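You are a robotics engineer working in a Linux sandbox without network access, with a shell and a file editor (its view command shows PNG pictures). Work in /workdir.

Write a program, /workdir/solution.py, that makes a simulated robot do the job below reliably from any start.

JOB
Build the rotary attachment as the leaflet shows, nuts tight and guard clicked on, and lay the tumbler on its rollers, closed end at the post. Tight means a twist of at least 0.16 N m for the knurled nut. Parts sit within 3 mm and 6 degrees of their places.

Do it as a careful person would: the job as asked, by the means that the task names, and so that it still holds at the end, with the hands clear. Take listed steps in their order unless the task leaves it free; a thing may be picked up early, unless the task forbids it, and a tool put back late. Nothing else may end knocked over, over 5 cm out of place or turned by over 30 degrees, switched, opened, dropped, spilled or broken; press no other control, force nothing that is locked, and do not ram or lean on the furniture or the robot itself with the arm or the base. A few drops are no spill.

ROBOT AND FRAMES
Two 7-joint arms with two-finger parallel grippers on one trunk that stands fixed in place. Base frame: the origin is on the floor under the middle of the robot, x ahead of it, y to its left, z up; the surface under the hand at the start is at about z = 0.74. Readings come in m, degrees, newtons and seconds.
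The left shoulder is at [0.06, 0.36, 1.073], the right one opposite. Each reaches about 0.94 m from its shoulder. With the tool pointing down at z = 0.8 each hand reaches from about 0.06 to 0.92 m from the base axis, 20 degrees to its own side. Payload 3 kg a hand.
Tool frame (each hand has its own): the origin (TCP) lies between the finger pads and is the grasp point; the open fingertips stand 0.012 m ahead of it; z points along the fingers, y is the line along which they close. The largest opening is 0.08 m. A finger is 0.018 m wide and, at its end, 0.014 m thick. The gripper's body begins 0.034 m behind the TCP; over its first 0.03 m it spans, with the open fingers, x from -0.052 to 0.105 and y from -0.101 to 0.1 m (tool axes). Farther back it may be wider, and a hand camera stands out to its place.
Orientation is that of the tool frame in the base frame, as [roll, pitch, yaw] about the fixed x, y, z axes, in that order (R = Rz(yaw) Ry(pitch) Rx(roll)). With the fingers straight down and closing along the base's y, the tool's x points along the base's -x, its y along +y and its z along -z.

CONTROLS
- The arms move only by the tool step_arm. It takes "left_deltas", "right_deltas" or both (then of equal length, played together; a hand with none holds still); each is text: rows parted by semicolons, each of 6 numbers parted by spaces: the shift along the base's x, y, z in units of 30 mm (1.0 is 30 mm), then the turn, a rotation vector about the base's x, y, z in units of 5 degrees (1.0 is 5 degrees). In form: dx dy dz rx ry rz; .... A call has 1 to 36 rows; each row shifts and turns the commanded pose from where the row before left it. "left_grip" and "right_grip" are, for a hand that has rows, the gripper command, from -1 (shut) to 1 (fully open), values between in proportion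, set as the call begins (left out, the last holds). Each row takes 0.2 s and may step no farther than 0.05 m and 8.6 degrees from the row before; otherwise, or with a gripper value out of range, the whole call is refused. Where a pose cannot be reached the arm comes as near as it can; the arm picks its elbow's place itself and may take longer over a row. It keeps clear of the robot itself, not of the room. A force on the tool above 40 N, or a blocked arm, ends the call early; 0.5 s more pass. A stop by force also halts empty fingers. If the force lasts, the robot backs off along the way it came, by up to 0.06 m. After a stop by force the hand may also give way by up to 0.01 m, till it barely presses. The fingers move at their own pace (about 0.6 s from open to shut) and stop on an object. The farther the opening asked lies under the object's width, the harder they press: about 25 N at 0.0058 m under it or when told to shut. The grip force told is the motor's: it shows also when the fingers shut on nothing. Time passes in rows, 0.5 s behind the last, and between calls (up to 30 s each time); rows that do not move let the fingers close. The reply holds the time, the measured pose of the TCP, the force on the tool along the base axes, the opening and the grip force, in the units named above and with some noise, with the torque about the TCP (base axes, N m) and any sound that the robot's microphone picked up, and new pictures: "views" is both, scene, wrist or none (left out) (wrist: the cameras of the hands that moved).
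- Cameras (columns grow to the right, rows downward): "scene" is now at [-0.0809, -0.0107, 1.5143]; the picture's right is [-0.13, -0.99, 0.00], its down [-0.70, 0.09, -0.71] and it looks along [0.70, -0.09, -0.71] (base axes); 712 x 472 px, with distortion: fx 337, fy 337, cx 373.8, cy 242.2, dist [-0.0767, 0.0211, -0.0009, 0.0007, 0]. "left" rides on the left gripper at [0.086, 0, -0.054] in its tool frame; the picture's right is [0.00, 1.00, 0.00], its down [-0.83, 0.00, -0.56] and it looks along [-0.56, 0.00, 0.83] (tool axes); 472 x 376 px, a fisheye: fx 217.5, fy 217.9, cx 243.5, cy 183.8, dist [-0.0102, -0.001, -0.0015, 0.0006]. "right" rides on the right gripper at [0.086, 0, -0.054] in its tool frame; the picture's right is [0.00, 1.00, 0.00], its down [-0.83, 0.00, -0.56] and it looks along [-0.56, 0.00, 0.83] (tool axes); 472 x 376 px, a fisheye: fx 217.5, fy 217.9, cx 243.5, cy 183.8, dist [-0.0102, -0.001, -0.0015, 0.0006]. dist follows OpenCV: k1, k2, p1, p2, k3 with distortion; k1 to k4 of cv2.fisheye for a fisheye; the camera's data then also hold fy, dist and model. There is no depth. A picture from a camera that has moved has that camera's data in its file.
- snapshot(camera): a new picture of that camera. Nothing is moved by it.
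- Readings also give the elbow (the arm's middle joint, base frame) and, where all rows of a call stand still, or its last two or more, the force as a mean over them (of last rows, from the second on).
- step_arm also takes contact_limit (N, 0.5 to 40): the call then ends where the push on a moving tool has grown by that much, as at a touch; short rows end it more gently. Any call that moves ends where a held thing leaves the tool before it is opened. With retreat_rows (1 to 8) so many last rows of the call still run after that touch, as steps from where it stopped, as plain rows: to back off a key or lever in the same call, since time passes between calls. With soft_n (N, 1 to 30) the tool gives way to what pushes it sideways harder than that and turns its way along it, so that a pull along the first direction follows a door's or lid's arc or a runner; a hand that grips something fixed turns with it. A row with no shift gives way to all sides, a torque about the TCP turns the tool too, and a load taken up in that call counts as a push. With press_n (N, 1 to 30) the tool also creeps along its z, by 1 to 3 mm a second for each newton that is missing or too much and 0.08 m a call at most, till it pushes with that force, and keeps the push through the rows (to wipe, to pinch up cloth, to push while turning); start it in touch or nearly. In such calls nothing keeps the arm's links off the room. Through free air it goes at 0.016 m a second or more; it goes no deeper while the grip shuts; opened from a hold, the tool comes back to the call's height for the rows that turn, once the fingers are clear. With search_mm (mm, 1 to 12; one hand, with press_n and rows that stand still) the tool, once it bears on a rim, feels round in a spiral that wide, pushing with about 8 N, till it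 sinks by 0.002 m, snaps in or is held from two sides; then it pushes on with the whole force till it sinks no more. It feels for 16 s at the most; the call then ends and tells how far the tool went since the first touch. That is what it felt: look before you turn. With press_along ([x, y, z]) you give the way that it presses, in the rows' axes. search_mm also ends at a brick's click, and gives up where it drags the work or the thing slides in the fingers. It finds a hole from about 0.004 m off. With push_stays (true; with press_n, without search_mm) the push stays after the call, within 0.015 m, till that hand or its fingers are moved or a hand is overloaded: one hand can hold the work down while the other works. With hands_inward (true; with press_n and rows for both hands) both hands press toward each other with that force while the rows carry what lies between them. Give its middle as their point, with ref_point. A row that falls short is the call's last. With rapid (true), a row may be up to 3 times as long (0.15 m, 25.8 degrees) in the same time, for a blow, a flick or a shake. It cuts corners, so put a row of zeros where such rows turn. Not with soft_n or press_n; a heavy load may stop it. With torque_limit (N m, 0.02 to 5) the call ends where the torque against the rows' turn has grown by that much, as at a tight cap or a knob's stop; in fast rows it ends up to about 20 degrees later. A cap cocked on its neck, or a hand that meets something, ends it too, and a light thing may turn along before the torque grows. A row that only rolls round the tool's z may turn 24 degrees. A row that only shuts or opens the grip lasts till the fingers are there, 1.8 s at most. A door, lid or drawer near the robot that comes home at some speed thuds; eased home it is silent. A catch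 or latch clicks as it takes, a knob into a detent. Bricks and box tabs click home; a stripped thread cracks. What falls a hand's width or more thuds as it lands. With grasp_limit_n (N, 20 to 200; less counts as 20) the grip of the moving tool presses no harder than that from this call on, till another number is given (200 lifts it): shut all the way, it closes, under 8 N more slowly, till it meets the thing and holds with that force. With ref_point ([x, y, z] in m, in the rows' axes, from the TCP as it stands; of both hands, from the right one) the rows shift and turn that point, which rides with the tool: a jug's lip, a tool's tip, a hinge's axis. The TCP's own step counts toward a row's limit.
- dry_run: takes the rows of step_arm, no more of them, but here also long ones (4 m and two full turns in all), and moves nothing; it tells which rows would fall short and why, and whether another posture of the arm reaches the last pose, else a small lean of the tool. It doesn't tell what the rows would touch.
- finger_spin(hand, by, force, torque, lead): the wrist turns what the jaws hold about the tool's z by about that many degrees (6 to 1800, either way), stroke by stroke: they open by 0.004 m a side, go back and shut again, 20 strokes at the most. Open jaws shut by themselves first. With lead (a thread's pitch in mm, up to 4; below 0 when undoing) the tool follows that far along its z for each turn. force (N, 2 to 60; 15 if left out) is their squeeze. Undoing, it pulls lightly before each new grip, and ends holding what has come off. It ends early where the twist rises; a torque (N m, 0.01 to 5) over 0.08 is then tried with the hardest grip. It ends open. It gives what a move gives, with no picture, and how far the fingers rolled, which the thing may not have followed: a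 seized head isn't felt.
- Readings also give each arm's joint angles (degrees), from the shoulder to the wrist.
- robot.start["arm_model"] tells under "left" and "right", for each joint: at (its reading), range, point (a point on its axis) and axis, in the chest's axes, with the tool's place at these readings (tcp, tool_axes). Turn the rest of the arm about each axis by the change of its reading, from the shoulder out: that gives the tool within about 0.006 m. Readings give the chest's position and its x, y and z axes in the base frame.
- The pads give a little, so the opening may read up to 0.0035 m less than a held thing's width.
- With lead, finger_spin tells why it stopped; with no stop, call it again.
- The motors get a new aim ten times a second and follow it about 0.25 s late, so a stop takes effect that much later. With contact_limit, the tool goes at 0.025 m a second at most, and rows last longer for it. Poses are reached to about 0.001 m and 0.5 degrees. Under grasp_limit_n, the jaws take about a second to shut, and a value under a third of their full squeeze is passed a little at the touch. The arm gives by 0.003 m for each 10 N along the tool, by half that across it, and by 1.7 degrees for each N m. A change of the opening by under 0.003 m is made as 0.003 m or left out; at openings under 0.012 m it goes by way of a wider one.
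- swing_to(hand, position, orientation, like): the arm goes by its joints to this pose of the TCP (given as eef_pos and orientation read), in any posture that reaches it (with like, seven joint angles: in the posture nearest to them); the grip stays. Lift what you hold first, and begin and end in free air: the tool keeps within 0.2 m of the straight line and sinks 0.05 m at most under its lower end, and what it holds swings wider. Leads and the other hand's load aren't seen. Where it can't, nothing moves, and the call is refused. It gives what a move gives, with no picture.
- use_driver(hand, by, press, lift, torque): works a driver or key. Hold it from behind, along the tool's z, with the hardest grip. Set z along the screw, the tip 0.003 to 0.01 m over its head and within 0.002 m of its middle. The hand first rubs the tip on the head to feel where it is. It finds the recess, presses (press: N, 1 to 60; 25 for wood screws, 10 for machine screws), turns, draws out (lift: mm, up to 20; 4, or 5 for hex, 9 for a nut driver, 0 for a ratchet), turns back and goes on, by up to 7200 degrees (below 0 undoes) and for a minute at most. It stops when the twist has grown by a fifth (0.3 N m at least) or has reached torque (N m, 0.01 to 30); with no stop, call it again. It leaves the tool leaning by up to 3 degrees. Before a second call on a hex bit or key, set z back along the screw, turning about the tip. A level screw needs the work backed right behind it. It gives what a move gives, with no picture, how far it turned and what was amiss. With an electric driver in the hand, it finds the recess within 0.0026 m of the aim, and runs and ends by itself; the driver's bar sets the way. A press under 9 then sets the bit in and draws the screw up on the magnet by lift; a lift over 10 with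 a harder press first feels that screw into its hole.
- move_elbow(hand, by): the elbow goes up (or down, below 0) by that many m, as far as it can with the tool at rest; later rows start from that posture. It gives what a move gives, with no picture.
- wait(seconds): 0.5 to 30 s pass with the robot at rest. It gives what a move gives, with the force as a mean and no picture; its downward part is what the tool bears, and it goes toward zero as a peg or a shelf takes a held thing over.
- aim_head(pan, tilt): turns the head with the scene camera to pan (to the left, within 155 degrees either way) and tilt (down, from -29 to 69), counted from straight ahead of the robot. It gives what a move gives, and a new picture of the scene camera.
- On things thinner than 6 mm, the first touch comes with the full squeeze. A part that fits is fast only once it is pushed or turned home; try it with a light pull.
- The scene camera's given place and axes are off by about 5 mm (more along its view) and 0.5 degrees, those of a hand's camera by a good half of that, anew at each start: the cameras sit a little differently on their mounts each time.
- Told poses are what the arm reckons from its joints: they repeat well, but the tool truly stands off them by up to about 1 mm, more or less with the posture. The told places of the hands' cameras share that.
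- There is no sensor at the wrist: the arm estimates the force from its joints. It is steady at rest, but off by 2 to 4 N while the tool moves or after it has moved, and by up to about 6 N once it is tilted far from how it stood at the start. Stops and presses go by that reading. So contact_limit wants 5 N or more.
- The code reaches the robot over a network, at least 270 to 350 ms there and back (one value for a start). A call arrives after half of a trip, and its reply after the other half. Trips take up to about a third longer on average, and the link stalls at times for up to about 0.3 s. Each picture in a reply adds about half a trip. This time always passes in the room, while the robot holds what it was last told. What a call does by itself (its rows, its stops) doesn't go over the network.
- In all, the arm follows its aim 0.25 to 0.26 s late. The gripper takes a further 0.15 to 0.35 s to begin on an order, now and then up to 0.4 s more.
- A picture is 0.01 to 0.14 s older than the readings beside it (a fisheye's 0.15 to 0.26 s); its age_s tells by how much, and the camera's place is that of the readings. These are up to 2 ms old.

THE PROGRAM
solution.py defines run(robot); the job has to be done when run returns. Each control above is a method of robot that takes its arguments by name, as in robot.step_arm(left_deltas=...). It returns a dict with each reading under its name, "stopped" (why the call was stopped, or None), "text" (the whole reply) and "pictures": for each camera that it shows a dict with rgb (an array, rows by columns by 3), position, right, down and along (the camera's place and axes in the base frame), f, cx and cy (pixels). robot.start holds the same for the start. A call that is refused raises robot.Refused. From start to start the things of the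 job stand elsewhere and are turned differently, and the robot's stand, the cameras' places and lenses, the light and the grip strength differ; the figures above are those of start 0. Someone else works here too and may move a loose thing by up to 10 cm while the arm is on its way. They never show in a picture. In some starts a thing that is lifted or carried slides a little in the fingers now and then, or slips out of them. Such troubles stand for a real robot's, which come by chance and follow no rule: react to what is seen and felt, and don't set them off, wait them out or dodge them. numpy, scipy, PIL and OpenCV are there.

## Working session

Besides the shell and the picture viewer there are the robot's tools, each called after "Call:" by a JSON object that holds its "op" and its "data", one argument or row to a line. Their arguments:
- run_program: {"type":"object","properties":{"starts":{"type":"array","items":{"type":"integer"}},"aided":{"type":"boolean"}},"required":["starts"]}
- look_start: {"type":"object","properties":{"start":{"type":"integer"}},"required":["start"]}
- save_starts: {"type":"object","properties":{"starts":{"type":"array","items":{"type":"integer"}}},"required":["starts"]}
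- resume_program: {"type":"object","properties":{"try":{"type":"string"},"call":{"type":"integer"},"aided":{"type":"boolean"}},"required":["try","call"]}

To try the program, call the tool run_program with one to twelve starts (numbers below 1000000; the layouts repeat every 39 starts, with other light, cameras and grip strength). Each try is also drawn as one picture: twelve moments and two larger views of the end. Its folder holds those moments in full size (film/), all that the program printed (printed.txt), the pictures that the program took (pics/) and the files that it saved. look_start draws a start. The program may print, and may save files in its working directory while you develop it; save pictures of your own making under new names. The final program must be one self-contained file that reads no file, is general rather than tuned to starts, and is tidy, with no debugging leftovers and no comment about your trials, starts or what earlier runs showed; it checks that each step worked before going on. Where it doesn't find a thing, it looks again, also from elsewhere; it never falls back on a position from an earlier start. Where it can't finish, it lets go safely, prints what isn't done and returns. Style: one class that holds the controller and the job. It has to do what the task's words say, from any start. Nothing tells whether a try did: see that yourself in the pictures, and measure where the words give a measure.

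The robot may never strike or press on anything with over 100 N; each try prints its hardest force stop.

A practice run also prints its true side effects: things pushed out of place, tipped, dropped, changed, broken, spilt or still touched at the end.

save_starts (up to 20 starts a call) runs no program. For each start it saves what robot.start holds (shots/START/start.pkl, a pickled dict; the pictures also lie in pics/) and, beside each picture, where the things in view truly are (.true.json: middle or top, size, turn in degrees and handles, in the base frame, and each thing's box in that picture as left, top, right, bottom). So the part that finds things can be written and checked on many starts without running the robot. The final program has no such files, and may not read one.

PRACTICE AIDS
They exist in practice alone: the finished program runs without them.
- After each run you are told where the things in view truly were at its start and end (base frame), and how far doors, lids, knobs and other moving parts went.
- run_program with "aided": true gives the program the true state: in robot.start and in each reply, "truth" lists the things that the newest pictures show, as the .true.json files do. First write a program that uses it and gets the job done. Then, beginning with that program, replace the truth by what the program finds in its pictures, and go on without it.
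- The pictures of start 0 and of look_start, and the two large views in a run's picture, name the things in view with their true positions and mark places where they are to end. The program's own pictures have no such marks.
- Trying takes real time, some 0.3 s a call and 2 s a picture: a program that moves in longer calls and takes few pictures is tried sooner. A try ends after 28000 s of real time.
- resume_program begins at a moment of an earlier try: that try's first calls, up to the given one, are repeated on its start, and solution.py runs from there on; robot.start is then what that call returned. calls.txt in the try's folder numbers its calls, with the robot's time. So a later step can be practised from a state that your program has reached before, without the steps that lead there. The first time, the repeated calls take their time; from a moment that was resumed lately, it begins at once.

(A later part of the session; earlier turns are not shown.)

```bash
cd /workdir; cat parts/d_plan.py
```

```text
# ----------------------------------------------------------------------------- reach and clearance

DOWN = np.diag([-1.0, 1.0, -1.0])
REACH = 0.709
AREA = ((0.42, 1.04), (-0.54, 0.58))
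MAP_CORNER, MAP_SIZE = np.array([0.3, -0.7]), (850, 1450)
PUT_SPARE = 6 * MM
HOP_COST = 3.5


def pointing(yaw, lean):
    """A tool orientation: straight down with the camera toward the robot, leaned forward, then turned."""
    return rot(Z, yaw) @ rot(Y, -lean) @ DOWN


def posture(hand, tools):
    """For tool poses: the wrist centres, their distance from the shoulder and the last joint's angle."""
    shoulder = np.array([0.06, 0.36 * HANDS[hand], 1.073])
    along = tools[..., :3, 2]
    flange = tools[..., :3, 3] - 0.21 * along
    backward = unit(shoulder - flange)
    forearm = backward + 0.5 * Z
    offset = unit(forearm - (forearm * along).sum(-1, keepdims=True) * along)
    wrist = flange + 0.088 * offset
    roll = np.degrees(np.arctan2((offset * tools[..., :3, 1]).sum(-1), (offset * tools[..., :3, 0]).sum(-1)))
    return wrist, np.linalg.norm(wrist - shoulder, axis=-1), (roll * HANDS[hand] + 225) % 360 - 225


def blend(hand, a, b, pace=0.045):
    """Poses that ease from a to b, at most a pace apart, turning the way round that the last joint allows."""
    tilts, yaws = [], []
    for pose in (a, b):
        tilt = swing(-Z, pose[:3, 2])
        upright = tilt.T @ pose[:3, :3]
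        yaw = math.degrees(math.atan2(-upright[0, 1], upright[1, 1]))
        heading = math.degrees(math.atan2(pose[1, 3] - 0.36 * HANDS[hand], pose[0, 3] - 0.06))
        expected = heading + posture(hand, pose)[2] * HANDS[hand]
        tilts.append(rotvec(tilt))
        yaws.append(expected + (yaw - expected + 180) % 360 - 180)

    def at(t):
        tilt = cv2.Rodrigues(tilts[0] + t * (tilts[1] - tilts[0]))[0]
        return frame(a[:3, 3] + t * (b[:3, 3] - a[:3, 3]), tilt @ rot(Z, yaws[0] + t * (yaws[1] - yaws[0])) @ DOWN)

    turn = max(100 * math.degrees(np.linalg.norm(rotvec(at(t + 0.01)[:3, :3] @ at(t)[:3, :3].T))) for t in (0, 0.3, 0.5, 0.7, 1))
    count = math.ceil(1.5 * max(np.linalg.norm(b[:3, 3] - a[:3, 3]) / pace, turn / 8.2, 0.1))
    return [at(t * t * (3 - 2 * t)) for t in np.arange(1, count + 1) / count]


def way_out(tool):
    """The direction nearest to straight up in which the pads slide along what they hold."""
    return unit(Z - tool[2, 1] * tool[:3, 1])


def widened(heights, radius):
    return cv2.dilate(heights, cv2.getStructuringElement(cv2.MORPH_ELLIPSE, (2 * radius + 1,) * 2))


def relief_of(things, strangers=None):
    """The height map of the table with these things on it."""
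    heights = np.full(MAP_SIZE, TABLE, np.float32) if strangers is None else strangers.copy()
    for thing in things:
        key = np.round(thing.pose, 4).tobytes()
        if getattr(thing, 'relief', (None,))[0] != key:
            points = (carry(thing.pose, thing.kind.skin)[:, :2] - MAP_CORNER) / MM
            low = np.clip(points.min(0).astype(int), 0, np.array(MAP_SIZE) - 1)
            high = np.clip(points.max(0).astype(int) + 2, low + 1, MAP_SIZE)
            xs, ys = (MAP_CORNER[i] + np.arange(low[i], high[i]) * MM for i in (0, 1))
            thing.relief = key, low, from_above(thing.kind.shape, thing.pose, xs, ys)[0]
        _, (i, j), relief = thing.relief
        patch = heights[i:i + relief.shape[0], j:j + relief.shape[1]]
        np.maximum(patch, relief, out=patch)
    return heights


def cleared(strangers, thing):
    """A height map of unknown things, without what has turned out to be this thing."""
    strangers = strangers.copy()
    outline = (carry(thing.pose, thing.kind.skin)[:, 1::-1] - MAP_CORNER[::-1]) / MM
    hull = cv2.convexHull(outline.astype(np.int32))
    cv2.fillConvexPoly(strangers, hull, TABLE)
    cv2.polylines(strangers, [hull], True, TABLE, 36)
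    return strangers


def terrain(things, strangers):
    """That height map, widened by several margins, with the reach and the spare opening that plans may use."""
    heights = relief_of(things, strangers)
    near = widened(heights, 5)
    clear = widened(near, 7)
    return Record(bare=heights, close=widened(heights, 2), near=near, clear=clear, far=cv2.dilate(clear, np.ones((85, 85))),
                  slack=0, spare=10 * MM)


def tight(ground):
    """The same ground with the least margins that will do."""
    return ground if ground.slack else Record(**{**vars(ground), 'close': ground.bare, 'near': ground.close, 'slack': 1, 'spare': 4.5 * MM})


def levelled(kind, pose):
    """The nearest pose in which a thing has one of its resting sides down."""
    up = pose[2, :3]
    if kind.round and abs(up[2]) < 0.7:
        rest = unit(up * [1, 1, 0])
    else:
        rest = np.eye(3)[np.abs(up).argmax()] * np.sign(up[np.abs(up).argmax()])
    return turned(pose, swing(pose[:3, :3] @ rest, Z), carry(pose, kind.middle))


def settled(kind, pose, heights, eye):
    """A pose slid along the line of sight until the thing bears on a height map."""
    points = carry(pose, kind.skin)
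    floor = np.min([under(heights, points + 2 * MM * side) for side in (X, -X, Y, -Y)], 0)
    rises = floor - points[:, 2]
    rise = rises[rises < 12 * MM].max(initial=TABLE - points[:, 2].min())
    sight = carry(pose, kind.middle) - eye
    return shifted(pose, rise * sight / sight[2])


def locate(thing, views, others, spans, askew=True):
    """Fits a loose thing to the views: level on what it stands on, or askew if that matches clearly better."""
    kind = thing.kind
    heights, eye = relief_of(others), np.mean([eye_of(view)[:3, 3] for view in views], 0)
    free = Record(kind=kind, pose=thing.pose, quality=0)
    if askew or kind.loose:
        fit([free], views, others, [ASKEW], spans)
    best = Record(kind=kind, pose=settled(kind, levelled(kind, free.pose), heights, eye) if kind.seats else free.pose)
    fit([best], views, others, [RESTING], spans)
    distance, turn = mismatch(kind, best.pose, free.pose)
    if distance < 5 * MM and turn < 4:
        best.quality = max(best.quality, free.quality - 0.03)
    elif free.quality > best.quality + 0.04:
        best, bearing = free, settled(kind, free.pose, heights, eye)
        if abs(bearing[2, 3] - free.pose[2, 3]) < 5 * MM:
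            best.pose = bearing
    thing.pose, thing.quality, thing.support = best.pose, best.quality, best.support


def under(layer, points):
    """The values of a map under points."""
    i = np.clip((points[..., 0] - MAP_CORNER[0]) / MM + 0.5, 0, MAP_SIZE[0] - 1).astype(np.int32)
    j = np.clip((points[..., 1] - MAP_CORNER[1]) / MM + 0.5, 0, MAP_SIZE[1] - 1).astype(np.int32)
    return layer[i, j]


def headroom(heights, points):
    """How far the lowest of each set of points stands above a height map."""
    return (points[..., 2] - under(heights, points)).min(-1)


def spread_over(poses, points):
    """Points carried by each of many poses."""
    poses = np.asarray(poses, np.float32)
    return points.astype(np.float32) @ poses[:, :3, :3].transpose(0, 2, 1) + poses[:, None, :3, 3]


@lru_cache(None)
def hand_points(opening_mm):
    """Points on the fingers at an opening, and points on the rest of the hand."""
    body = np.vstack([skin(HAND_BODY[:-1], 10 * MM), skin(HAND_BODY[-1:], 18 * MM)])
    return skin(fingers(opening_mm * MM), 5.5 * MM), body[gap(HAND_BODY, body) > -MM]


def lowest(tools, opening):
    """The lowest height that the hand needs to itself in each tool pose."""
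    tips, body = ((tools[:, 2, :3] @ points.T).min(1) for points in hand_points(round(opening / MM)))
    return tools[:, 2, 3] + np.minimum(tips - MM, body - 3 * MM)


def lean_of(tools):
    return np.degrees(np.arccos(np.clip(-tools[..., 2, 2], -1, 1)))


def crowding(tools, opening, ground):
    """A cost for how near the hand comes to things in each tool pose; infinite where it would touch."""
    tips, body = hand_points(round(opening / MM))
    tips = spread_over(tools, tips)
    rows = np.nonzero(headroom(ground.close, tips) > (0.8 - ground.slack) * MM)[0]
    tips, body = tips[rows], spread_over(tools[rows], body)
    cost = np.full(len(tools), np.inf)
    cost[rows] = (0.7 * (headroom(ground.near, tips) < 2 * MM) + 0.2 * (headroom(ground.clear, tips) < 2 * MM)
                  + np.clip(1 - headroom(ground.clear, body) / (12 * MM), 0, 1.5))
    cost[rows[headroom(ground.near, body) < (2.5 - 1.5 * ground.slack) * MM]] = np.inf
    return cost


def rate(hand, tools, opening, ground):
    """A cost for each tool pose; infinite where the arm cannot take it or the hand would touch something."""
    (wrist, stretch, roll), lean = posture(hand, tools), lean_of(tools)
    able = (stretch < REACH + 4 * MM * ground.slack) & (stretch > 0.3) & (np.abs(roll + 45) < 153 + 6 * ground.slack)
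    able &= (lean < 68 + 6 * ground.slack) & (headroom(ground.far, wrist[:, None]) > 0.06)
    cost = np.where(able, (lean / 30) ** 2 + (np.maximum(stretch - 0.68, 0) / 0.02) ** 2 + ((roll + 40) / 190) ** 4, np.inf)
    for rows in np.array_split(np.nonzero(able)[0], able.sum() // 300 + 1):
        cost[rows] += crowding(tools[rows], opening, ground)
    return cost


def grasps_of(kind):
    """The ways to hold a kind of thing: tool poses in its frame, with the widths and costs."""
    if not hasattr(kind, 'grasps'):
        pad = np.array([(x, 0, z) for x in range(-7, 8, 2) for z in range(-4, 11, 2)]) * MM
        found, bulk = [], [solid for solid in kind.shape if solid.half.min() > 0.5 * MM]
        for (point, axis, width, cost), sign in itertools.product(kind.pinches, (1,) if len(kind.turns) > 1 else SIDES):
            tips, body = hand_points(width + 6)
            body = body[body[:, 2] > -0.09]
            for lean, back in itertools.product(np.arange(-180, 180, 7.5), (0, 3, 6, 9)):
                along = rot(axis, lean) @ -(X if axis[2] else Z)
                tool = frame(np.array(point) * MM - (PAD_CENTRE + back * MM) * along,
                             np.array([np.cross(sign * axis, along), sign * axis, along]).T)
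                touch = (gap(bulk, carry(tool, pad + width * MM / 2 * Y)) < 0.5 * MM).mean()
                if touch > 0.14 and all(gap(bulk, carry(tool, points)).min() > room for points, room in ((tips, 1.5 * MM), (body, 3 * MM))):
                    found.append((tool, width * MM, cost + back / 8 + (0.12 / touch) ** 2))
        kind.grasps = Record(**dict(zip(('tool', 'width', 'cost'), map(np.array, zip(*found)))))
    return kind.grasps


def rough_grips(hand, thing, ground, count=10):
    """The best ways to get the pads round a thing, square to its faces or not: (cost, tool pose, width)."""
    kind, points = thing.kind, carry(thing.pose, thing.kind.skin).astype(np.float32)
    turns = [pointing(yaw, lean) @ rot(X, roll) for yaw in range(0, 360, 15) for lean in range(-60, 61, 15)
             for roll in (0, 15, -15, 30, -30)]
    centres = carry(thing.pose, np.unique([kind.middle] + [np.array(pinch[0]) * MM for pinch in kind.pinches], axis=0))
    found = []
    for centre, back in itertools.product(centres, (3 * MM, 8 * MM)):
        tools = np.array([frame(centre - back * turn[:, 2], turn) for turn in turns], np.float32)
        tools = tools[posture(hand, tools)[1] < REACH + 8 * MM]
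        near = points[np.linalg.norm(points - centre, axis=1) < 0.06]
        x, y, z = np.moveaxis((near - tools[:, None, :3, 3]) @ tools[:, :3, :3] - PAD_CENTRE * Z, -1, 0)
        quarters = np.array([(np.abs(x - a) < 4.5 * MM) & (np.abs(z - b) < 4.5 * MM)
                             for a in (4.5 * MM, -4.5 * MM) for b in (4.5 * MM, -4.5 * MM)])
        faces = np.array([np.where(quarters, side * y, -1).max(2) for side in SIDES])
        high, low = faces.max(1)
        uneven = np.minimum(faces.max(1, keepdims=True) - faces, 6 * MM).sum((0, 1)) / (8 * MM)
        tools[:, :3, 3] += ((high - low) / 2)[:, None] * tools[:, :3, 1]
        widths = np.ceil((high + low) / (3 * MM)) * 3 * MM
        for width in np.unique(widths[(widths > 8 * MM) & (widths < 0.07)]):
            rows = np.nonzero((widths == width) & (uneven < 4.5))[0]
            costs = rate(hand, tools[rows], width + 8 * MM, ground) + 2 * uneven[rows] + 4 * np.abs(tools[rows, 2, 1])
            found += [(cost, tools[row].astype(float), float(width)) for cost, row in zip(costs, rows) if cost < np.inf]
    clear = (grip for grip in sorted(found, key=lambda grip: grip[0])[:400] if gap(kind.shape, carry(
        inverse(thing.pose) @ grip[1], np.vstack(hand_points(round(grip[2] / MM) + 8)))).min() > 1.5 * MM)
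    return list(itertools.islice(clear, count))


def squared(kind, grip, width):
    """What a rough grip becomes as the pads turn the thing square to them at some width; None if no faces fit that."""
    pads = carry(grip, PAD_CENTRE * Z)
    axes = [side * axis for _, axis, across, _ in kind.pinches for side in SIDES if -3.5 < width / MM - across < 2.5]
    if kind.round and axes:
        axes = [unit(grip[:3, 1] * [1, 1, 0])]
    if not axes:
        return None
    axis = max(axes, key=lambda axis: axis @ grip[:3, 1])
    centre = np.array(kind.pinches[0][0]) * MM * Z
    return shifted(turned(grip, swing(grip[:3, 1], axis), pads), axis * ((centre - pads) @ axis))


def alike(kind, pose):
    """The poses in which a thing looks the same as in this one."""
    if not kind.round:
        return pose @ kind.turns
    level = math.degrees(math.atan2(pose[2, 1], pose[2, 0])) if abs(pose[2, 2]) < 0.995 else 0
    return np.array([pose @ frame(turn=rot(Z, level + a)) for a in np.arange(0, 360, 15 if abs(pose[2, 2]) > 0.5 else 5)])


def eased(kind, pose, tools, opening):
    """Ways to let go of a thing so that it comes to rest in a pose, from the tool poses that hold it there; with costs.

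    Beside those poses, these are tipped toward upright as far as the thing still falls back onto the
    same side. All are raised a little where the hand would otherwise touch the floor.
    """
    points, core = carry(pose, kind.skin), carry(pose, kind.core)
    floor = points[:, 2].min()
    tools = np.tile(tools, (2, 1, 1))
    along = tools[:, :3, 2]
    foot = unit(along * [1, 1, 0]) @ (points[points[:, 2] < floor + 0.7 * MM] - core).T
    toppling = np.degrees(np.arctan2(np.minimum(foot.max(1), -foot.min(1)), core[2] - floor))
    tip = np.clip(np.minimum(np.maximum(0.6 * toppling, toppling - 12), lean_of(tools) - 20), 0, 48)
    tip[:len(tip) // 2] = 0
    turns = Rotation.from_rotvec(np.radians(tip)[:, None] * unit(np.cross(along, -Z))).as_matrix()
    tools[:, :3, 3] -= core
    tools[:, :3] = turns @ tools[:, :3]
    tools[:, :3, 3] += core
    tools[:, 2, 3] += floor - core[2] - (turns[:, 2] @ (points - core).T).min(1)
    drop = np.clip(floor - lowest(tools, opening), 0, np.where(toppling > 55, 45 * MM, 6 * MM))
    tools[:, 2, 3] += drop
    return tools, np.where(tip > 0, 1 + tip / 10, 0) + drop / (3 * MM)


def stances(kind, pose, grips, opening, slack, ease):
    """The tool poses in which grips hold a thing over a bare table: the grips' numbers, the poses and their costs."""
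    tools = alike(kind, pose)[None] @ grips[:, None]
    rows, tools = np.repeat(np.arange(len(grips)), tools.shape[1]), tools.reshape(-1, 4, 4)
    steep = tools[:, 2, 2] < (0.4 if ease else -0.25)
    if kind.round and not slack:
        steep &= np.abs(tools[:, 2, 1]) < 0.6
    rows, tools, costs = rows[steep], tools[steep], np.zeros(steep.sum())
    if ease and len(rows):
        rows, (tools, costs) = np.tile(rows, 2), eased(kind, pose, tools, opening)
    tilt = np.degrees(np.arcsin(np.clip(np.abs(tools[:, 2, 1]), 0, 1)))
    most = 12 if kind is TUMBLER else 47 if ease else 35 if slack else 8
    fit = (tilt < most) & (tools[:, 2, 2] < -0.25)
    fit[fit] = lowest(tools[fit], opening) > TABLE - (0.1 + 2 * slack) * MM
    return rows[fit], tools[fit], (costs + tilt / 15)[fit]


def holds(hand, kind, poses, grips, widths, spare, ground, known=0, ease=False, tries=None):
    """For poses of a thing that have the same side down, and for each grip: the least cost and the tool pose that has it.

    Costs known from the other end of the way are added. With tries, only so many likely grips of each width are rated.
    """
    costs, best = np.full((len(poses), len(grips)), np.inf), np.zeros((len(poses), len(grips), 4, 4), np.float32)
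    known, highest = known + np.zeros(len(grips)), max(poses, key=lambda pose: pose[2, 3])
    for width in np.unique(widths[np.isfinite(known)]):
        opening, chosen = min(width + spare, 0.08), np.nonzero((widths == width) & np.isfinite(known))[0]
        rows, tools, extra = stances(kind, highest, grips[chosen], opening, ground.slack, ease)
        rows, extra = chosen[rows], extra + known[chosen[rows]]
        sunk = lowest(tools, opening) < carry(highest, kind.skin)[:, 2].min() - 0.3 * MM
        likely = list(dict.fromkeys(rows[np.argsort(extra + (lean_of(tools) / 30) ** 2 + 4 * sunk)]))[:tries]
        rows, tools, extra = (column[np.isin(rows, likely)] for column in (rows, tools, extra))
        placed = (np.array(poses) @ inverse(highest))[:, None] @ tools
        rated = rate(hand, placed.reshape(-1, 4, 4), opening, ground).reshape(len(poses), -1) + extra
        for row in np.unique(rows[np.isfinite(rated).any(0)]):
            mine = np.nonzero(rows == row)[0]
            choice = np.arange(len(poses)), mine[rated[:, mine].argmin(1)]
            costs[:, row], best[:, row] = rated[choice], placed[choice]
    return costs, best


def hold(hand, kind, pose, grip, opening, ground):
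    """The best tool pose that holds a thing in this pose with this grip; None if there is none."""
    for margins in (ground, tight(ground)):
        costs, tools = holds(hand, kind, [pose], grip[None], np.array([opening]), 0, margins)
        if np.isfinite(costs[0, 0]):
            return tools[0, 0]
    return None


def free_spots(kind, up, ground, allowed, dislike, count=14):
    """Poses in which a thing can be set down on bare, level ground, in the least disliked places."""
    upright = abs(up[2]) > 0.9
    yaws = (0,) if upright and kind.round else range(0, 180 if upright and len(kind.turns) == 2 else 360, 30)
    models = np.array([resting(kind, up, yaw, (0, 0, 0)) for yaw in yaws])
    points = spread_over(models, skin(kind.shape, 9 * MM))
    places = np.array(list(itertools.product(np.arange(0.53, 0.92, 0.012), np.arange(-0.4, 0.52, 0.012), [0])))
    places = places[under(allowed, places)]
    chosen, poses = [], []
    for place in places[np.argsort(dislike(places))]:
        if len(chosen) < count and all(np.linalg.norm(place - other) > 0.04 for other in chosen):
            floor = under(ground.bare, points + place).min(1)
            level = (under(ground.clear, points + place).max(1) < floor + MM) & (floor < TABLE + 0.015)
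            level &= under(allowed, points + place).all(1)
            poses += [shifted(model, place + height * Z) for model, height in zip(models[level], floor[level])]
            chosen += [place] * int(level.any())
    return poses


def distance_from(point):
    """A dislike of places that grows with their distance from a point."""
    return lambda places: 3 * np.linalg.norm(places[..., :2] - point[:2], axis=-1)


def grasp_costs(hand, kind, poses, spare, ground, known=0, **options):
    """Costs and tool poses of all the grasps of a kind on a thing in some poses."""
    grasps = grasps_of(kind)
    return holds(hand, kind, poses, grasps.tool, grasps.width, spare, ground, known, **options)


def turning_cost(kind, pose):
    """What it costs to put a thing in straight from a pose: all but the long round ones are stood upright first."""
    return 2 * HOP_COST * (angle(pose[2, :3], Z) > 12 and (kind is NUT or not kind.round))


def stopovers(kind, ups, finals, ground, allowed, dislike, hops=1, most=np.inf):
    """Where a thing can be set down on its way: for each side that may point up, the best spots and their costs.

    The costs cover all that is left to do, in up to so many hops; finals tells for each hand what each
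    grasp costs at the goal.
    """
    sides = [Record(spots=np.array(spots), rest=np.inf, toll=HOP_COST + 3 * (up is not kind.rests[0]) + dislike(np.array(spots)[:, :3, 3]))
             for up in ups if (spots := free_spots(kind, up, ground, allowed, dislike))]
    onward, stops = finals, []
    for hop in range(hops):
        if hop:
            onward = {hand: np.min([(grasp_costs(hand, kind, spots, PUT_SPARE, ground, ease=True)[0] + costs[:, None]).min(0)
                                    for spots, costs in stops], 0) for hand in HANDS}
        stops = []
        for side in sides:
            for hand in HANDS:
                known = onward[hand] + grasps_of(kind).cost + (0 if hop else turning_cost(kind, side.spots[0]))
                side.rest = np.minimum(side.rest, grasp_costs(hand, kind, side.spots, ground.spare, ground, known, tries=12)[0].min(1))
            costs = np.minimum(side.rest, most) + side.toll
            best = np.argsort(costs)[:min(np.isfinite(costs).sum(), 40 if hop < hops - 1 else 90)]
            stops += [(side.spots[best], costs[best])] * (len(best) > 0)
        if not stops:
            break
    return stops


def cheapest(plans):
    return min(plans, key=lambda plan: plan.cost, default=Record(cost=np.inf))


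def dearer(plan, by):
    return Record(**{**vars(plan), 'cost': plan.cost + by})


def in_the_way(plan, height):
    """A map of where something of this height would hinder the hand in a plan's poses."""
    tools, spoiled = np.array(plan.tools), np.zeros(MAP_SIZE, np.uint8)
    points = spread_over(tools, np.vstack(hand_points(round(plan.width / MM) + 10))).reshape(-1, 3)
    for places, room, radius in ((points, 0.015, 20), (posture(plan.hand, tools)[0], 0.065, 80)):
        for cell in (places[places[:, 2] < height + room, 1::-1] - MAP_CORNER[::-1]) / MM:
            cv2.circle(spoiled, cell.astype(int).tolist(), radius, 1, -1)
    return spoiled > 0


def floor_votes(views, things, points):
    """For each point: how many views see past it at all, and how many see table, bench, tape or anything known."""
    votes = np.zeros(points.shape[:-1] + (5,), int)
    for view in views:
        if view.floor is None or view.floor[0] != len(things):
            floors = [likeness(view, 'table') > 0.4, likeness(view, 'bench') > 0.4, likeness(view, 'yellow') > 0.3]
            plain = np.max(floors + [covered(view, [(t.kind.shape, t.pose) for t in things], 3)], 0)
            plain = np.maximum(plain, cv2.dilate(floors[2].astype(np.float32), np.ones((5, 5))))
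            view.floor = len(things), np.array([open_field(view), *floors, plain], np.float32)
        pixels = project(view, points)
        seen = np.stack([sample(layer, pixels) > 0.5 for layer in view.floor[1]], -1)
        votes += seen & seen[..., :1] & (np.linalg.norm(points - eye_of(view)[:3, 3], axis=-1, keepdims=True) < 0.55)
    return np.moveaxis(votes, -1, 0)


def coarse_grid():
    xs, ys = (MAP_CORNER[i] + np.arange(2, MAP_SIZE[i], 4) * MM for i in (0, 1))
    return np.stack(np.meshgrid(xs, ys, [TABLE], indexing='ij'), -1)[:, :, 0]


def full_size(layer):
    return cv2.resize(layer, MAP_SIZE[::-1], interpolation=cv2.INTER_NEAREST)


def table_outlines(views, home):
    """Two maps: the robot's own desk around y = home, up to the neighbour's tape, and where any table top is."""
    grid, maps = coarse_grid(), []
    seen, table, bench, tape, _ = floor_votes(views, [], grid)
    for bare, rim in ((table, 11), (table + bench, 3)):
        bare = cv2.morphologyEx((bare > 0.6 * seen).astype(np.uint8), cv2.MORPH_OPEN, np.ones((5, 5)))
        top = np.zeros(bare.shape, np.uint8)
        cv2.fillConvexPoly(top, cv2.convexHull(cv2.findNonZero(bare)), 1)
        maps.append(cv2.erode(top, np.ones((rim, rim))))
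    length = np.convolve((tape > 0.5 * seen).sum(0), np.ones(3) / 3, 'same') * 4 * MM
    if length.max() > 0.15:
        border = grid[0, length.argmax(), 1]
        maps[0][(grid[..., 1] - border) * (border - home) > 0] = 0
    return [full_size(layer) > 0 for layer in maps]


def carve(views, things, desk, table_top):
    """A height map of whatever else stands on the table: the space through which the views do not see past.

    On the neighbour's table, whose things are as grey as it is, any doubt counts as an obstacle.
    """
    grid = coarse_grid()
    seen, table, bench, _, plain = floor_votes(views, things, grid)
    inner = cv2.erode(under(table_top, grid).astype(np.uint8), np.ones((11, 1))) > 0
    own = under(desk, grid)
    inner = np.where(own.any(0), own, inner)
    foreign = inner & ~own.any(0) & (table.sum(0) > bench.sum(0))
    standing = (inner & (seen > 1) & (plain == 0)) | (foreign & (plain < seen))
    standing = cv2.morphologyEx(standing.astype(np.uint8), cv2.MORPH_OPEN, np.ones((3, 3))) > 0
    heights = np.full(standing.shape, TABLE, np.float32)
    for level in np.arange(1, 20) * 0.01:
        heights[standing] = TABLE + level
        seen, *_, plain = floor_votes(views, things, grid[standing] + level * Z)
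        standing[standing] = ((seen > 0) & (plain == 0)) | (foreign[standing] & ((level < 0.045) | (plain < 0.5 * seen)))
    return full_size(heights)
```

```bash
cd /workdir; sed -n 1,300p parts/e_job.py
```

```text
# ----------------------------------------------------------------------------------------- the job

CAMERA_ON_TOOL = np.array([0.086, 0, -0.054]), unit([-0.56, 0, 0.83])
STAYING = (3 * MM, 3 * MM, 0.5 * MM, 0.0015, 0.0015, 0.03)
ON_PINS = (1 * MM, 1 * MM, 3 * MM, 0.04, 0.04, 0.03)
HOVER = 55 * MM
EMPTY = 6 * MM
NUT_PITCH = 1 * MM
NUT_OPEN, NUT_SOFT = 31 * MM, 19.5 * MM
NUT_TWIST = 0.16


class RotaryBuilder:
    """Drives the two arms through the leaflet's steps. A step that goes wrong raises RuntimeError."""

    def __init__(self, robot):
        self.robot = robot
        self.reply = robot.start
        self.cameras = {}
        self.aims = {hand: self.tool(hand) for hand in HANDS}
        self.things = []
        self.base = None
        self.desk = self.table_top = None
        self.strangers = None
        self.working = None
        self.held = None
        self.heard = ''
        self.setbacks = self.unrest = 0
        self.troubled = False
        self.chance = np.random.default_rng(0)

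    def note(self, text):
        print(f'{self.reply["clock"]:6.1f} s  {text}')

    # Moving

    def tool(self, hand):
        turn = Rotation.from_euler('xyz', self.reply[f'{hand}_orientation'], degrees=True)
        return frame(self.reply[f'{hand}_eef_pos'], turn.as_matrix())

    def opening(self, hand):
        return self.reply[f'{hand}_width']

    def anchored(self, hand):
        """Whether the fingers squeeze something that they do not carry."""
        return self.held is None and self.opening(hand) > 0.01 and self.reply[f'{hand}_gripper_force'] > 3

    def play(self, hand, poses, opening=None, look=False, **options):
        """Steps a hand through poses, a row each. Tells whether it got through without a stop."""
        poses = list(poses)
        poses += poses[-1:] * look
        if opening is not None:
            options[f'{hand}_grip'] = float(np.clip(opening / 0.04 - 1, -1, 1))
        for first in range(0, len(poses), 36):
            path = [self.aims[hand]] + poses[first:first + 36]
            rows = [np.r_[(b[:3, 3] - a[:3, 3]) / 0.03, np.degrees(rotvec(b[:3, :3] @ a[:3, :3].T)) / 5]
                    for a, b in zip(path, path[1:])]
            options[f'{hand}_deltas'] = ';'.join(' '.join(f'{v:.4f}' for v in row) for row in rows)
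            if look and first + 36 >= len(poses):
                options['views'] = 'wrist'
            try:
                self.reply = self.robot.step_arm(**options)
            except self.robot.Refused as refusal:
                raise RuntimeError(f'a move was refused: {refusal}')
            self.heard += str(self.reply.get('heard') or '')
            self.follow(hand, path, 'press_n' in options or 'soft_n' in options)
            if self.held:
                self.held.pose = self.tool(hand) @ self.held.in_hand
                if self.opening(hand) < EMPTY:
                    raise RuntimeError(f'the {self.held.kind.name} slipped out of the fingers')
            if self.reply['stopped']:
                return False
        return True

    def follow(self, hand, path, yielding):
        """Keeps track of the commanded pose, which the tool misses by a little each time."""
        tool, aim = self.tool(hand), path[-1]
        miss = tool[:3, 3] - aim[:3, 3]
        if "row's line" in self.reply['text']:
            way = unit(aim[:3, 3] - path[0][:3, 3])
            self.aims[hand] = shifted(aim, way * (miss @ way))
        elif yielding or self.reply['stopped'] or 'measured one' in self.reply['text'] or np.linalg.norm(miss) > 0.012:
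            self.aims[hand] = tool
        elif np.linalg.norm(miss) < 2 * MM and not np.allclose(path[0], aim) and not self.anchored(hand):
            turn = cv2.Rodrigues(0.25 * rotvec(tool[:3, :3] @ aim[:3, :3].T))[0]
            self.aims[hand] = frame(aim[:3, 3] + 0.25 * miss, turn @ aim[:3, :3])
        else:
            self.aims[hand] = aim

    def move(self, hand, pose, pace=0.045, **options):
        return self.play(hand, blend(hand, self.aims[hand], pose, pace), **options)

    def grip(self, hand, opening, rows=1):
        self.play(hand, [self.aims[hand]] * rows, opening)

    def home_in(self, hand, *poses):
        """Moves slowly through some poses nearby."""
        stops = [self.aims[hand], *poses]
        if not self.play(hand, [pose for a, b in zip(stops, stops[1:]) for pose in blend(hand, a, b, 0.02)]):
            raise RuntimeError(f'the {hand} hand was stopped: {self.reply["stopped"]}')

    def others(self, *excepted):
        return [thing for thing in self.things if all(thing is not other for other in excepted)]

    def ground(self, *without):
        return terrain(self.others(self.held, *without), self.strangers)

    def travel(self, hand, goal, opening=None, look=False):
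        """Takes a hand up, over everything on the way, and down to a pose."""
        if self.working not in (None, hand):
            self.park(self.working)
        self.working = hand
        start = self.aims[hand]
        points = np.vstack(hand_points(round(max(self.opening(hand), opening or 0) / MM)))
        if self.held:
            points = np.vstack([points, carry(self.held.in_hand, self.held.kind.skin)])
        corners = [start, goal]
        if np.linalg.norm(goal[:2, 3] - start[:2, 3]) > 6 * MM or np.linalg.norm(rotvec(goal[:3, :3] @ start[:3, :3].T)) > 0.1:
            track, ground = np.array([start] + blend(hand, start, goal, 0.012)), self.ground()
            room = np.minimum(headroom(ground.clear, spread_over(track, points)) - 15 * MM,
                              headroom(ground.far, posture(hand, track)[0][:, None]) - 0.06)
            if room.min() < 0:
                level = (track[:, 2, 3] - room).max()
                corners[1:1] = [shifted(pose, (level - pose[2, 3]) * Z) for pose in corners if pose[2, 3] < level]
        path = [pose for a, b in zip(corners, corners[1:]) for pose in blend(hand, a, b)]
        if not self.play(hand, path, opening, look):
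            raise RuntimeError(f'the {hand} hand was stopped on its way: {self.reply["stopped"]}')
        if np.linalg.norm(self.tool(hand)[:3, 3] - goal[:3, 3]) > 0.01:
            raise RuntimeError(f'the {hand} hand did not get to its place')

    def rise(self):
        """Takes the working hand straight up, above anything that may stand about unseen."""
        hand = self.working
        if hand and self.aims[hand][2, 3] < TABLE + 0.15:
            self.travel(hand, shifted(self.aims[hand], (TABLE + 0.16 - self.aims[hand][2, 3]) * Z))

    def park(self, hand):
        self.working = hand
        self.travel(hand, frame((0.42, 0.45 * HANDS[hand], 1.0), pointing(0, 0)))
        self.working = None

    # Looking

    def view(self, hand):
        """The newest picture of a hand's camera."""
        if hand not in (self.reply.get('pictures') or {}):
            self.reply = {**self.reply, **self.robot.snapshot(camera=hand)}
        picture, tool = self.reply['pictures'][hand], self.tool(hand)
        return view_of(picture, self.cameras.setdefault(hand, camera_of(picture, tool)), tool, self.opening(hand))

    def look_at(self, hand, point, yaw, distance=0.28):
        """A view of a point, from as near to the asked side as the arm allows; None if it allows none."""
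        tools, costs = [], []
        for turn, lean, away in itertools.product(range(-90, 91, 15), (-15, 0, 15), (1, 1.2, 1.5)):
            R = pointing(yaw + turn, lean)
            tools.append(frame(point - R @ (CAMERA_ON_TOOL[0] + away * distance * CAMERA_ON_TOOL[1]), R))
            costs.append(abs(turn) / 25 + 6 * (away - 1))
        tools = np.array(tools)
        tools[:, 2, 3] = np.maximum(tools[:, 2, 3], TABLE + (0.09 if self.strangers is not None else 0.17))
        costs = costs + rate(hand, np.array([shifted(tool, -0.025 * Z) for tool in tools]), 0.08, self.ground())
        if not np.isfinite(costs.min()):
            return None
        self.travel(hand, tools[costs.argmin()], None if self.held else 0.08, look=True)
        return self.view(hand)

    def recognise(self, thing, views):
        """Fits a loose thing to views, in its look-alike poses too. Tells whether they show it; if not, it keeps its pose."""
        others = self.others(thing)
        fits = [thing_of(thing.kind, thing.pose @ twin) for twin in [np.eye(4)] + thing.kind.twins * (not thing.sure)]
        for guess in fits:
            locate(guess, views, others, NEAR_SPANS)
        best = clearest(guess for guess in fits if guess is fits[0] or outdoes(views, guess, fits[0], others))
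        distance, turn = mismatch(thing.kind, thing.pose, best.pose)
        shown = best.quality > CONVINCING * (0.7 if distance < 3 * MM and turn < 5 else 1)
        thing.pose, thing.quality = best.pose if shown else thing.pose, best.quality
        return shown

    def confirm(self, thing, views=None):
        """Brings a loose thing's pose up to date; it is sought anew if it is gone. Tells whether the given views were enough."""
        if views and self.recognise(thing, views):
            return True
        if not ((views := self.look_around(thing)) and self.recognise(thing, views)):
            self.note(f'the {thing.kind.name} is not where it was; looking for it')
            self.things, strangers = self.others(thing), self.strangers
            self.strangers = relief_of([thing], strangers)
            found = self.hunt(thing.kind, middle(thing))
            self.strangers = cleared(strangers, found)
        return False

    def believable(self, thing, views):
        """Whether a find is well inside two of the views, and not inside some known thing."""
        seen = sum(sample(open_field(view), project(view, middle(thing))) > 0.5 for view in views)
        rivals = [other for other in self.things if other.kind.seats and thing.kind.seats]
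        return thing.quality > CONVINCING and seen > 1 and not any(overlap(thing, other) for other in rivals)

    def identify(self, kind, guess, views, thorough):
        """The thing that a rough guess leads to in the views, one way round or the other."""
        symmetric = abs(guess[2, 2]) > 0.9 and len(kind.turns) > 1
        tried = [thing_of(kind, turned(guess, rot(Z, flip), carry(guess, kind.core))) for flip in ((0,) if symmetric else (0, 180))]
        for thing in tried:
            locate(thing, views, self.things, (10, 6, 4), thorough)
            if thing.quality > 0.6 * CONVINCING:
                locate(thing, views, self.things, (4, 2.5, 1.5), thorough)
        return clearest(tried)

    def seek(self, kind, views, wanted, area=AREA, thorough=False):
        """Up to so many things of a kind that these views show and that are not known yet, best first."""
        def enough(things):
            return sum(thing.quality > CERTAIN for thing in things) >= wanted

        found = []
        for up in kind.rests:
            for rank, guess in enumerate(itertools.islice(scan(kind, up, views, self.things, area, self.table_top), wanted + 4)):
                best = self.identify(kind, guess, views, thorough)
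                if kind is MOTOR and rank < 3 and best.quality < CERTAIN:
                    best = clearest([best, self.identify(kind, best_coloured(kind, guess, views, self.things), views, thorough)])
                best.quality, best.up = best.quality - 0.04 * (up is not kind.rests[0]), up
                if self.believable(best, views):
                    rivals = [other for other in found if overlap(best, other)]
                    if all(other.quality < best.quality for other in rivals):
                        found = [other for other in found if not overlap(best, other)] + [best]
                if enough(thing for thing in found if thing.up is up):
                    break
            if enough(found) and not (kind.loose or thorough):
                break
        return sorted(found, key=lambda thing: -thing.quality)[:wanted]

    def look_around(self, thing):
        """Two near views of a thing, from different sides."""
        point = middle(thing)
        return [view for yaw in (-45, 45) if (view := self.look_at(self.hand_for(point[1]), point, yaw, 0.18))]

    def hand_for(self, y):
        return 'left' if y > 0.1 or (y > -0.1 and self.working == 'left') else 'right'

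    def hunt(self, kind, near):
        """Looks for one more thing of a kind: from several sides around a point, then all over the table."""
        around = np.clip([(near[i] - 0.18, near[i] + 0.18) for i in (0, 1)], *np.transpose(AREA)[..., None])
        rounds = [(around, [(near[0], near[1], yaw) for yaw in (0, 70, -70)])]
        for y in sorted((-0.25, 0.05, 0.35), key=lambda y: abs(y - near[1])):
            rounds.append((AREA, [(x, y, yaw) for x, yaw in ((0.6, 45), (0.85, 0), (0.7, -45))]))
        self.rise()
        for area, stops in rounds:
            views = []
            for x, y, yaw in stops:
                views += filter(None, [self.look_at(self.hand_for(y), np.array([x, y, TABLE]), yaw)])
                for thing in self.seek(kind, views, 2, area, thorough=True) if len(views) > 1 else ():
                    if thing.quality > CERTAIN or yaw < 0:
                        self.things.append(thing)
                        if self.recognise(thing, self.look_around(thing) or views) and thing.quality > CONVINCING:
                            self.strangers = cleared(self.strangers, thing)
                            return thing
                        self.things.pop()
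        raise RuntimeError(f'no {kind.name} was found')

    def unexplained(self, near):
        """The middle of the unknown thing on the desk that is nearest to a point; that point if there is none."""
        _, _, sizes, centres = cv2.connectedComponentsWithStats(((self.strangers > TABLE + 5 * MM) & self.desk).astype(np.uint8))
        places = [np.r_[MAP_CORNER + centre[::-1] * MM, TABLE] for centre in centres[1:][sizes[1:, -1] > 150]]
        return min(places, key=lambda place: np.linalg.norm(place - near), default=near)

    def round_up(self, kind):
        """Looks for a thing of a kind if one is missing. Tells whether all are known."""
        if self.missing(kind):
            self.hunt(kind, self.unexplained(self.base.pose[:3, 3]))
        return not self.missing(kind)

    def survey(self):
        """Finds the base and maps the table around it."""
        views = [self.view(hand) for hand in HANDS]
        further = [(hand, np.array([x, 0.15 * side, TABLE])) for x in (0.75, 0.6, 0.9) for hand, side in HANDS.items()]
        while not self.find_base(views):
            if not further:
                raise RuntimeError('the base was not found')
            views += filter(None, [self.look_at(*further.pop(0), 0, 0.4)])
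        self.map_table(self.tour())
        return True

    def tour(self):
        """Views of the table from all sides of the base."""
        stations = {'right': (((-0.02, -0.30), 0), ((-0.02, -0.12), 80), ((-0.12, -0.12), 40), ((-0.04, -0.05), -15)),
                    'left': (((0.04, 0.30), 0), ((-0.12, 0.30), 20), ((-0.10, 0.10), -85), ((-0.03, 0.08), 0))}
        return [view for hand in sorted(stations, key=lambda hand: hand != self.working) for offset, yaw in stations[hand]
                if (view := self.look_at(hand, self.base.pose[:3, 3] + (*offset, 0), yaw))]

    def find_base(self, views):
        ways = [thing_of(BASE, guess @ frame(turn=rot(Z, flip)))
                for guess in itertools.islice(scan(BASE, Z, views, [], AREA), 1) for flip in (0, 180)]
        for way in ways:
            fit([way], views, [], [RESTING], spans=(12, 8, 5, 3))
        ways = [way for way in ways if way.quality > 0.2]
        if ways:
            self.base = clearest(ways)
            self.things = [self.base]
        return bool(ways)

    def find_leaflet(self, views):
        """Finds the leaflet, which leans behind the base and faces the robot, so as to keep clear of it."""
        behind = (self.base.pose[0, 3] + 0.06, AREA[0][1] + 0.05), AREA[1]
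        ways = [thing_of(LEAFLET, guess @ frame(turn=rot(Z, 180 * (guess[0, 0] < 0))))
```

```bash
cd /workdir; sed -n 300,560p parts/e_job.py
```

```text
        ways = [thing_of(LEAFLET, guess @ frame(turn=rot(Z, 180 * (guess[0, 0] < 0))))
                for guess in itertools.islice(scan(LEAFLET, Z, views, self.things, behind), 4)]
        for way in ways:
            fit([way], views, self.things, [RESTING], spans=(12, 8, 6, 4, 2.5, 1.5))
        self.things += sorted((way for way in ways if way.quality > 0.7 * CONVINCING), key=lambda way: -way.quality)[:1]

    def map_table(self, views):
        """Calibrates the hand cameras on the base, then finds the parts and whatever else stands about."""
        cameras = list(self.cameras.values())
        self.find_base(views)
        fit(self.things, views, [], [RESTING], spans=(8, 6, 4, 2.5, 1.5), cameras=cameras)
        if self.base.quality < CONVINCING:
            raise RuntimeError('the base was not recognised')
        self.find_leaflet(views)
        self.desk, self.table_top = table_outlines(views, self.base.pose[1, 3])
        for kind in (TRAY, ROLLER, TUMBLER, MOTOR, GUARD, BAR, POST, BLOCK, NUT):
            for thing in self.seek(kind, views, len(kind.seats) or 1):
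                thing.sure = thing.quality > CERTAIN and thing.up is kind.rests[0] and kind is not NUT
                self.things.append(thing)
        for roller in self.loose(ROLLER):
            if roller.pose[2, 3] > TABLE + 0.018:
                yaw = math.degrees(math.atan2(roller.pose[1, 2], roller.pose[0, 2]))
                self.things.append(thing_of(CRADLE, frame((*roller.pose[:2, 3], TABLE), rot(Z, yaw))))
        for tray in self.loose(TRAY):
            ends = [side * carry(inverse(tray.pose), middle(thing))[1] for kind, side in ((BAR, 1), (POST, -1)) for thing in self.loose(kind)]
            tray.pose = tray.pose @ frame(turn=rot(Z, 180 * (sum(ends) < 0)))
        sure = [thing for thing in self.things if any(thing.kind is kind for kind in (BASE, TRAY, BLOCK, MOTOR, GUARD, POST))]
        fit(sure, views, self.things, [RESTING] * len(sure), spans=(2.5, 1.5), cameras=cameras)
        self.fill_in(views)

    def take_stock(self):
        """Finds all loose parts anew, since one that falls may knock others."""
        self.rise()
        views = self.tour()
        self.sight_base(views)
        for thing in self.loose():
            was = thing.pose
            if not self.recognise(thing, views):
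                self.things = self.others(thing)
            elif np.all(np.less(mismatch(thing.kind, was, thing.pose), (3 * MM, 8))):
                thing.pose = was
        self.fill_in(views)

    def fill_in(self, views):
        """Seeks the missing parts in any pose, maps what remains as obstacles and has a near look at the finds."""
        known = len(self.things)
        for kind in ORDER:
            self.things += self.seek(kind, views, self.missing(kind), thorough=True) if self.missing(kind) else []
        self.strangers = carve(views, self.things, self.desk, self.table_top)
        for thing in self.things[known:]:
            if not (self.recognise(thing, self.look_around(thing) or views) and thing.quality > CONVINCING):
                self.things, self.strangers = self.others(thing), relief_of([thing], self.strangers)

    def missing(self, kind):
        return max(0, len(kind.seats) - sum(thing.kind is kind for thing in self.things))

    def loose(self, kind=None):
        return [thing for thing in self.things if thing.seat is None and (thing.kind is kind if kind else thing.kind.seats)]

    def seated(self, kind=None):
        return [thing for thing in self.things if thing.seat is not None and (kind is None or thing.kind is kind)]

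    def assembly(self, parts, pose):
        """The base with some of its parts, as one thing that stands level at a pose."""
        shape = BASE.shape + [moved(solid, thing.seat) for thing in parts for solid in thing.kind.shape]
        yaw = math.degrees(math.atan2(pose[1, 0], pose[0, 0]))
        return Record(kind=Record(shape=shape, middle=BASE.middle), pose=frame((*pose[:2, 3], TABLE), rot(Z, yaw)))

    def sight_base(self, views, search=True):
        """Brings the place of the base, and of all that sits on it, up to date. Tells whether the views show it."""
        fixed = [thing for thing in self.seated() if not thing.kind.round]
        whole = self.assembly(fixed, self.base.pose)
        fit([whole], views, self.others(self.base, *fixed), [STAYING], (8, 5, 3, 1.5))
        if search and whole.quality < 1.1 * CONVINCING:
            offsets = [step * np.array([math.cos(a), math.sin(a), 0]) for step in (0.012, 0.03, 0.06) for a in range(6)]
            guesses = [shifted(self.base.pose, offset) for offset in [0, *offsets]]
            guesses += [guess @ frame(turn=rot(Z, flip)) for flip in (0, 180)
                        for guess in itertools.islice(scan(BASE, Z, views, [], AREA), 1)]
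            for guess in guesses:
                other = self.assembly(self.seated(), guess)
                for spans in ((25, 16, 12, 8), (8, 5, 3, 1.5)):
                    fit([other], views, self.others(self.base, *self.seated()), [RESTING], spans)
                whole = clearest([whole, other])
                if whole.quality > CERTAIN:
                    break
        if whole.quality < (0.9 if search else 1.1) * CONVINCING:
            return False
        self.base.pose, self.base.quality = whole.pose, whole.quality
        for thing in self.seated():
            thing.pose = self.base.pose @ thing.seat
        return True

    def track_base(self, hand):
        """Sights the base in the newest view, or else from farther off. Tells whether the hand stayed where it was."""
        if self.sight_base([self.view(hand)]):
            return True
        self.note('the base is not where it was; looking for it')
        views = []
        for yaw in (0, 50, -50):
            views += filter(None, [self.look_at(hand, self.base.pose[:3, 3], yaw, 0.33)])
            if len(views) > 1 and self.sight_base(views):
                return False
        raise RuntimeError('the base was not found')

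    def sight_held(self, view):
        """Finds how the held thing sits in the fingers: as it was taken, unless the view clearly shows otherwise."""
        thing, others = self.held, self.others(self.held)
        best = pinched(thing, thing.taken, view, others)
        for twin in thing.kind.twins * (not thing.sure):
            guess = pinched(thing, thing.taken @ twin, view, others)
            best = guess if outdoes([view], guess, best, others) else best
        thing.quality = best.quality
        if best.quality < 0.8 * CONVINCING:
            raise RuntimeError(f'the {thing.kind.name} is not seen clearly in the fingers')
        thing.pose, thing.taken, thing.in_hand = best.pose, best.taken, inverse(view.tool) @ best.pose

    # Planning

    def leg(self, hand, thing, ground, picks, spots, rests, **options):
        """The cheapest way for a hand to take a thing to one of some spots, given what the grasps and the spots cost."""
        grasps = grasps_of(thing.kind)
        costs, tools = grasp_costs(hand, thing.kind, spots, PUT_SPARE, ground, picks[0][0] + grasps.cost, **options)
        spot, grasp = np.unravel_index((costs + rests[:, None]).argmin(), costs.shape)
        return Record(cost=costs[spot, grasp] + rests[spot] + 0.3 * (self.working not in (None, hand)), hand=hand, thing=thing,
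                      ground=ground, grip=grasps.tool[grasp], width=grasps.width[grasp], target=spots[spot], rest=rests[spot],
                      tools=[picks[1][0, grasp], tools[spot, grasp]], stops=[], rough=False)

    def picks(self, thing, ground):
        """For each hand, the grasps on a thing as it lies. When a step drags on, chance makes others come first."""
        noise = self.unrest * self.chance.random(len(grasps_of(thing.kind).cost))
        return {hand: grasp_costs(hand, thing.kind, [thing.pose], ground.spare, ground, noise) for hand in HANDS}

    def hop(self, thing, ground, picks, stops):
        """The cheapest leg to a stopover."""
        leg = cheapest(self.leg(hand, thing, ground, picks[hand], *stop, ease=True, tries=12) for hand in HANDS for stop in stops)
        if ground.slack and leg.cost > 12 + min((costs.min() for _, costs in stops), default=np.inf):
            leg = cheapest([leg, *self.fetches(thing, ground, stops)])
        leg.stops = stops
        return leg

    def fetches(self, thing, ground, stops):
        """Yields legs that take a thing any old how, from where no square grasp has room."""
        for hand in HANDS:
            for (cost, tool, width), (spots, rests) in itertools.product(rough_grips(hand, thing, ground), stops):
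                grip = inverse(thing.pose) @ tool
                costs, tools = holds(hand, thing.kind, spots, grip[None], np.array([width]), PUT_SPARE, ground, ease=True)
                spot = np.argmin(costs[:, 0] + rests)
                yield Record(cost=cost + costs[spot, 0] + rests[spot] + 4 + self.unrest * self.chance.random(), hand=hand, thing=thing,
                             ground=ground, grip=grip, width=width, target=spots[spot], rest=rests[spot], tools=[tool, tools[spot, 0]], rough=True)

    def route(self, thing, goal, ground, stops):
        """The first leg of the cheapest way to a goal: straight there, or by way of stopovers."""
        picks, extra = self.picks(thing, ground), np.array([turning_cost(thing.kind, thing.pose)])
        best = cheapest(self.leg(hand, thing, ground, picks[hand], [goal], extra) for hand in HANDS)
        for thorough, enough in ((False, HOP_COST + 2), (True, 22)):
            if best.cost > enough and (ground.slack or np.isfinite([costs for costs, _ in picks.values()]).any()):
                best = cheapest([best, self.hop(thing, ground, picks, stops(thorough))])
        return best

    def grounds(self):
        """Ways to map the table without some things, ever more daring, with a cost for the risk."""
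        return ((0, self.ground), (7, lambda *without: tight(self.ground(*without))),
                (25, lambda *without: tight(terrain(self.others(*without), None))))

    def finals(self, kind, goal):
        """For each hand, what each grasp costs at a goal, if need be after other parts have made way."""
        return {hand: np.min([grasp_costs(hand, kind, [goal], PUT_SPARE, ground(*without), risk + toll)[0][0]
                              for risk, ground in self.grounds() for toll, without in ((0, ()), (10, self.loose()))], 0) for hand in HANDS}

    def aside(self, thing, plan=None):
        """A leg that takes a thing off the base and away from where work is to be done, above all that of a plan."""
        kind = thing.kind
        work = [middle(other) for other in self.loose() if other is not thing]
        work = np.array(work + [carry(self.base.pose, (u * MM, 0, 0)) for u in ROWS * 2 + (-113,)])
        allowed = self.desk & (relief_of([self.base]) == np.float32(TABLE))
        if plan:
            allowed &= ~in_the_way(plan, TABLE + np.ptp(kind.skin @ kind.rests[0]))

        def dislike(places):
            nearness = np.maximum(0, 1 - np.linalg.norm(places[:, None, :2] - work[:, :2], axis=2) / 0.18) ** 2
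            return 12 * nearness.sum(1) + 2 * distance_from(middle(thing))(places) + 15 * np.maximum(0, places[:, 0] - 0.78)

        ups = kind.rests[:1] if angle(thing.pose[2, :3], kind.rests[0]) < 30 else kind.rests
        stops = stopovers(kind, ups, self.finals(kind, self.base.pose @ kind.seats[-1]), self.ground(), allowed, dislike, most=14)
        best = cheapest(())
        for risk, ground in self.grounds()[:2] if stops else ():
            if np.isinf(best.cost):
                best = self.hop(thing, ground(thing), self.picks(thing, ground(thing)), stops)
                best.cost += risk + HOP_COST - min(costs.min() for _, costs in stops)
        return best

    def clear_plan(self, solve, kind):
        """What solve(ground maker) plans, unless a loose part should make way first: then the leg that moves it."""
        best, spare = cheapest(()), [thing for thing in self.loose() if thing.kind is not kind]
        for risk, ground in self.grounds():
            if best.cost > risk + 4:
                best = cheapest([best, dearer(solve(ground), risk)])
            if best.cost > risk + HOP_COST + 5 and spare:
                free = solve(lambda *without: ground(*without, *spare))
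                if free.cost + risk + HOP_COST + 3 < best.cost:
                    blockers = [thing for thing in spare if np.isinf(rate(free.hand, np.array(free.tools), free.width + free.ground.spare / 2, ground(
                        free.thing, *(other for other in spare if other is not thing)))).any()]
                    for thing in blockers:
                        after = cheapest([solve(lambda *without: ground(*without, thing)), dearer(free, 8 * (len(blockers) - 1))])
                        best = cheapest([best, dearer(self.aside(thing, after), after.cost + risk + 1)])
        if np.isinf(best.cost):
            raise RuntimeError(f'no hand has room for the {kind.name}')
        return best

    def plan(self, kind, goal):
        """The next leg toward having one of the loose things of a kind at a goal. Whatever lies on the base goes first."""
        for thing in self.loose(kind) if self.setbacks in (2, 5) else ():
            self.confirm(thing)
        if not self.loose(kind):
            self.round_up(kind)
        strays = [thing for thing in self.loose() if gap(BASE.sign, carry(inverse(self.base.pose), middle(thing)) * [1, 1, 0] + 0.01 * Z) < 0]
        for thing in strays:
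            if thing.kind is not kind and self.setbacks < 4 and np.isfinite((leg := self.aside(thing)).cost):
                return leg
        things = [thing for thing in strays if thing.kind is kind and self.setbacks < 4] or self.loose(kind)

        @lru_cache(None)
        def stops(thorough):
            dislike = distance_from(np.array([0.68, np.clip((middle(things[0])[1] + goal[1, 3]) / 2, -0.05, 0.15)]))
            ups, hops = (kind.rests, 3) if thorough else (kind.rests[:1], 1)
            return stopovers(kind, ups, self.finals(kind, goal), self.ground(), self.desk, dislike, hops)

        def solve(ground):
            best = cheapest(())
            for thing in sorted(things, key=lambda t: np.linalg.norm(middle(t) - goal[:3, 3])):
                if best.cost > HOP_COST + 2:
                    best = cheapest([best, self.route(thing, goal, ground(thing), stops)])
            return best

        return self.clear_plan(solve, kind)

    def stroke(self, nut, ground):
        """The best clockwise stroke on a seated nut, long and with a deep grip: a hand and its tool poses, ten degrees apart."""
        grasps, options = grasps_of(NUT), []
        for hand, (grip, cost) in itertools.product(HANDS, zip(grasps.tool, grasps.cost)):
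            if grip[2, 2] < -0.75:
                tools = np.array([frame(nut.pose[:3, 3], rot(Z, -yaw)) @ grip for yaw in range(0, 720, 10)])
                able = np.tile(np.isfinite(rate(hand, tools[:36], NUT_OPEN, ground) + crowding(tools[:36], NUT_SOFT, ground)), 2)
                first, count = max(((i, np.argmin(np.r_[able[i:i + 28], False])) for i in range(36)), key=lambda run: run[1])
                cost = 2 * cost + (25 / (count - 1) if count > 3 else np.inf) + 6 * (1 + grip[2, 2]) + 0.3 * (hand != self.working)
                options.append(Record(cost=cost, hand=hand, thing=nut, ground=ground, width=0.026, tools=list(tools[first:first + count]),
                                      grip=inverse(nut.pose) @ tools[first], sweep=10 * (count - 1)))
        return cheapest(options)
```

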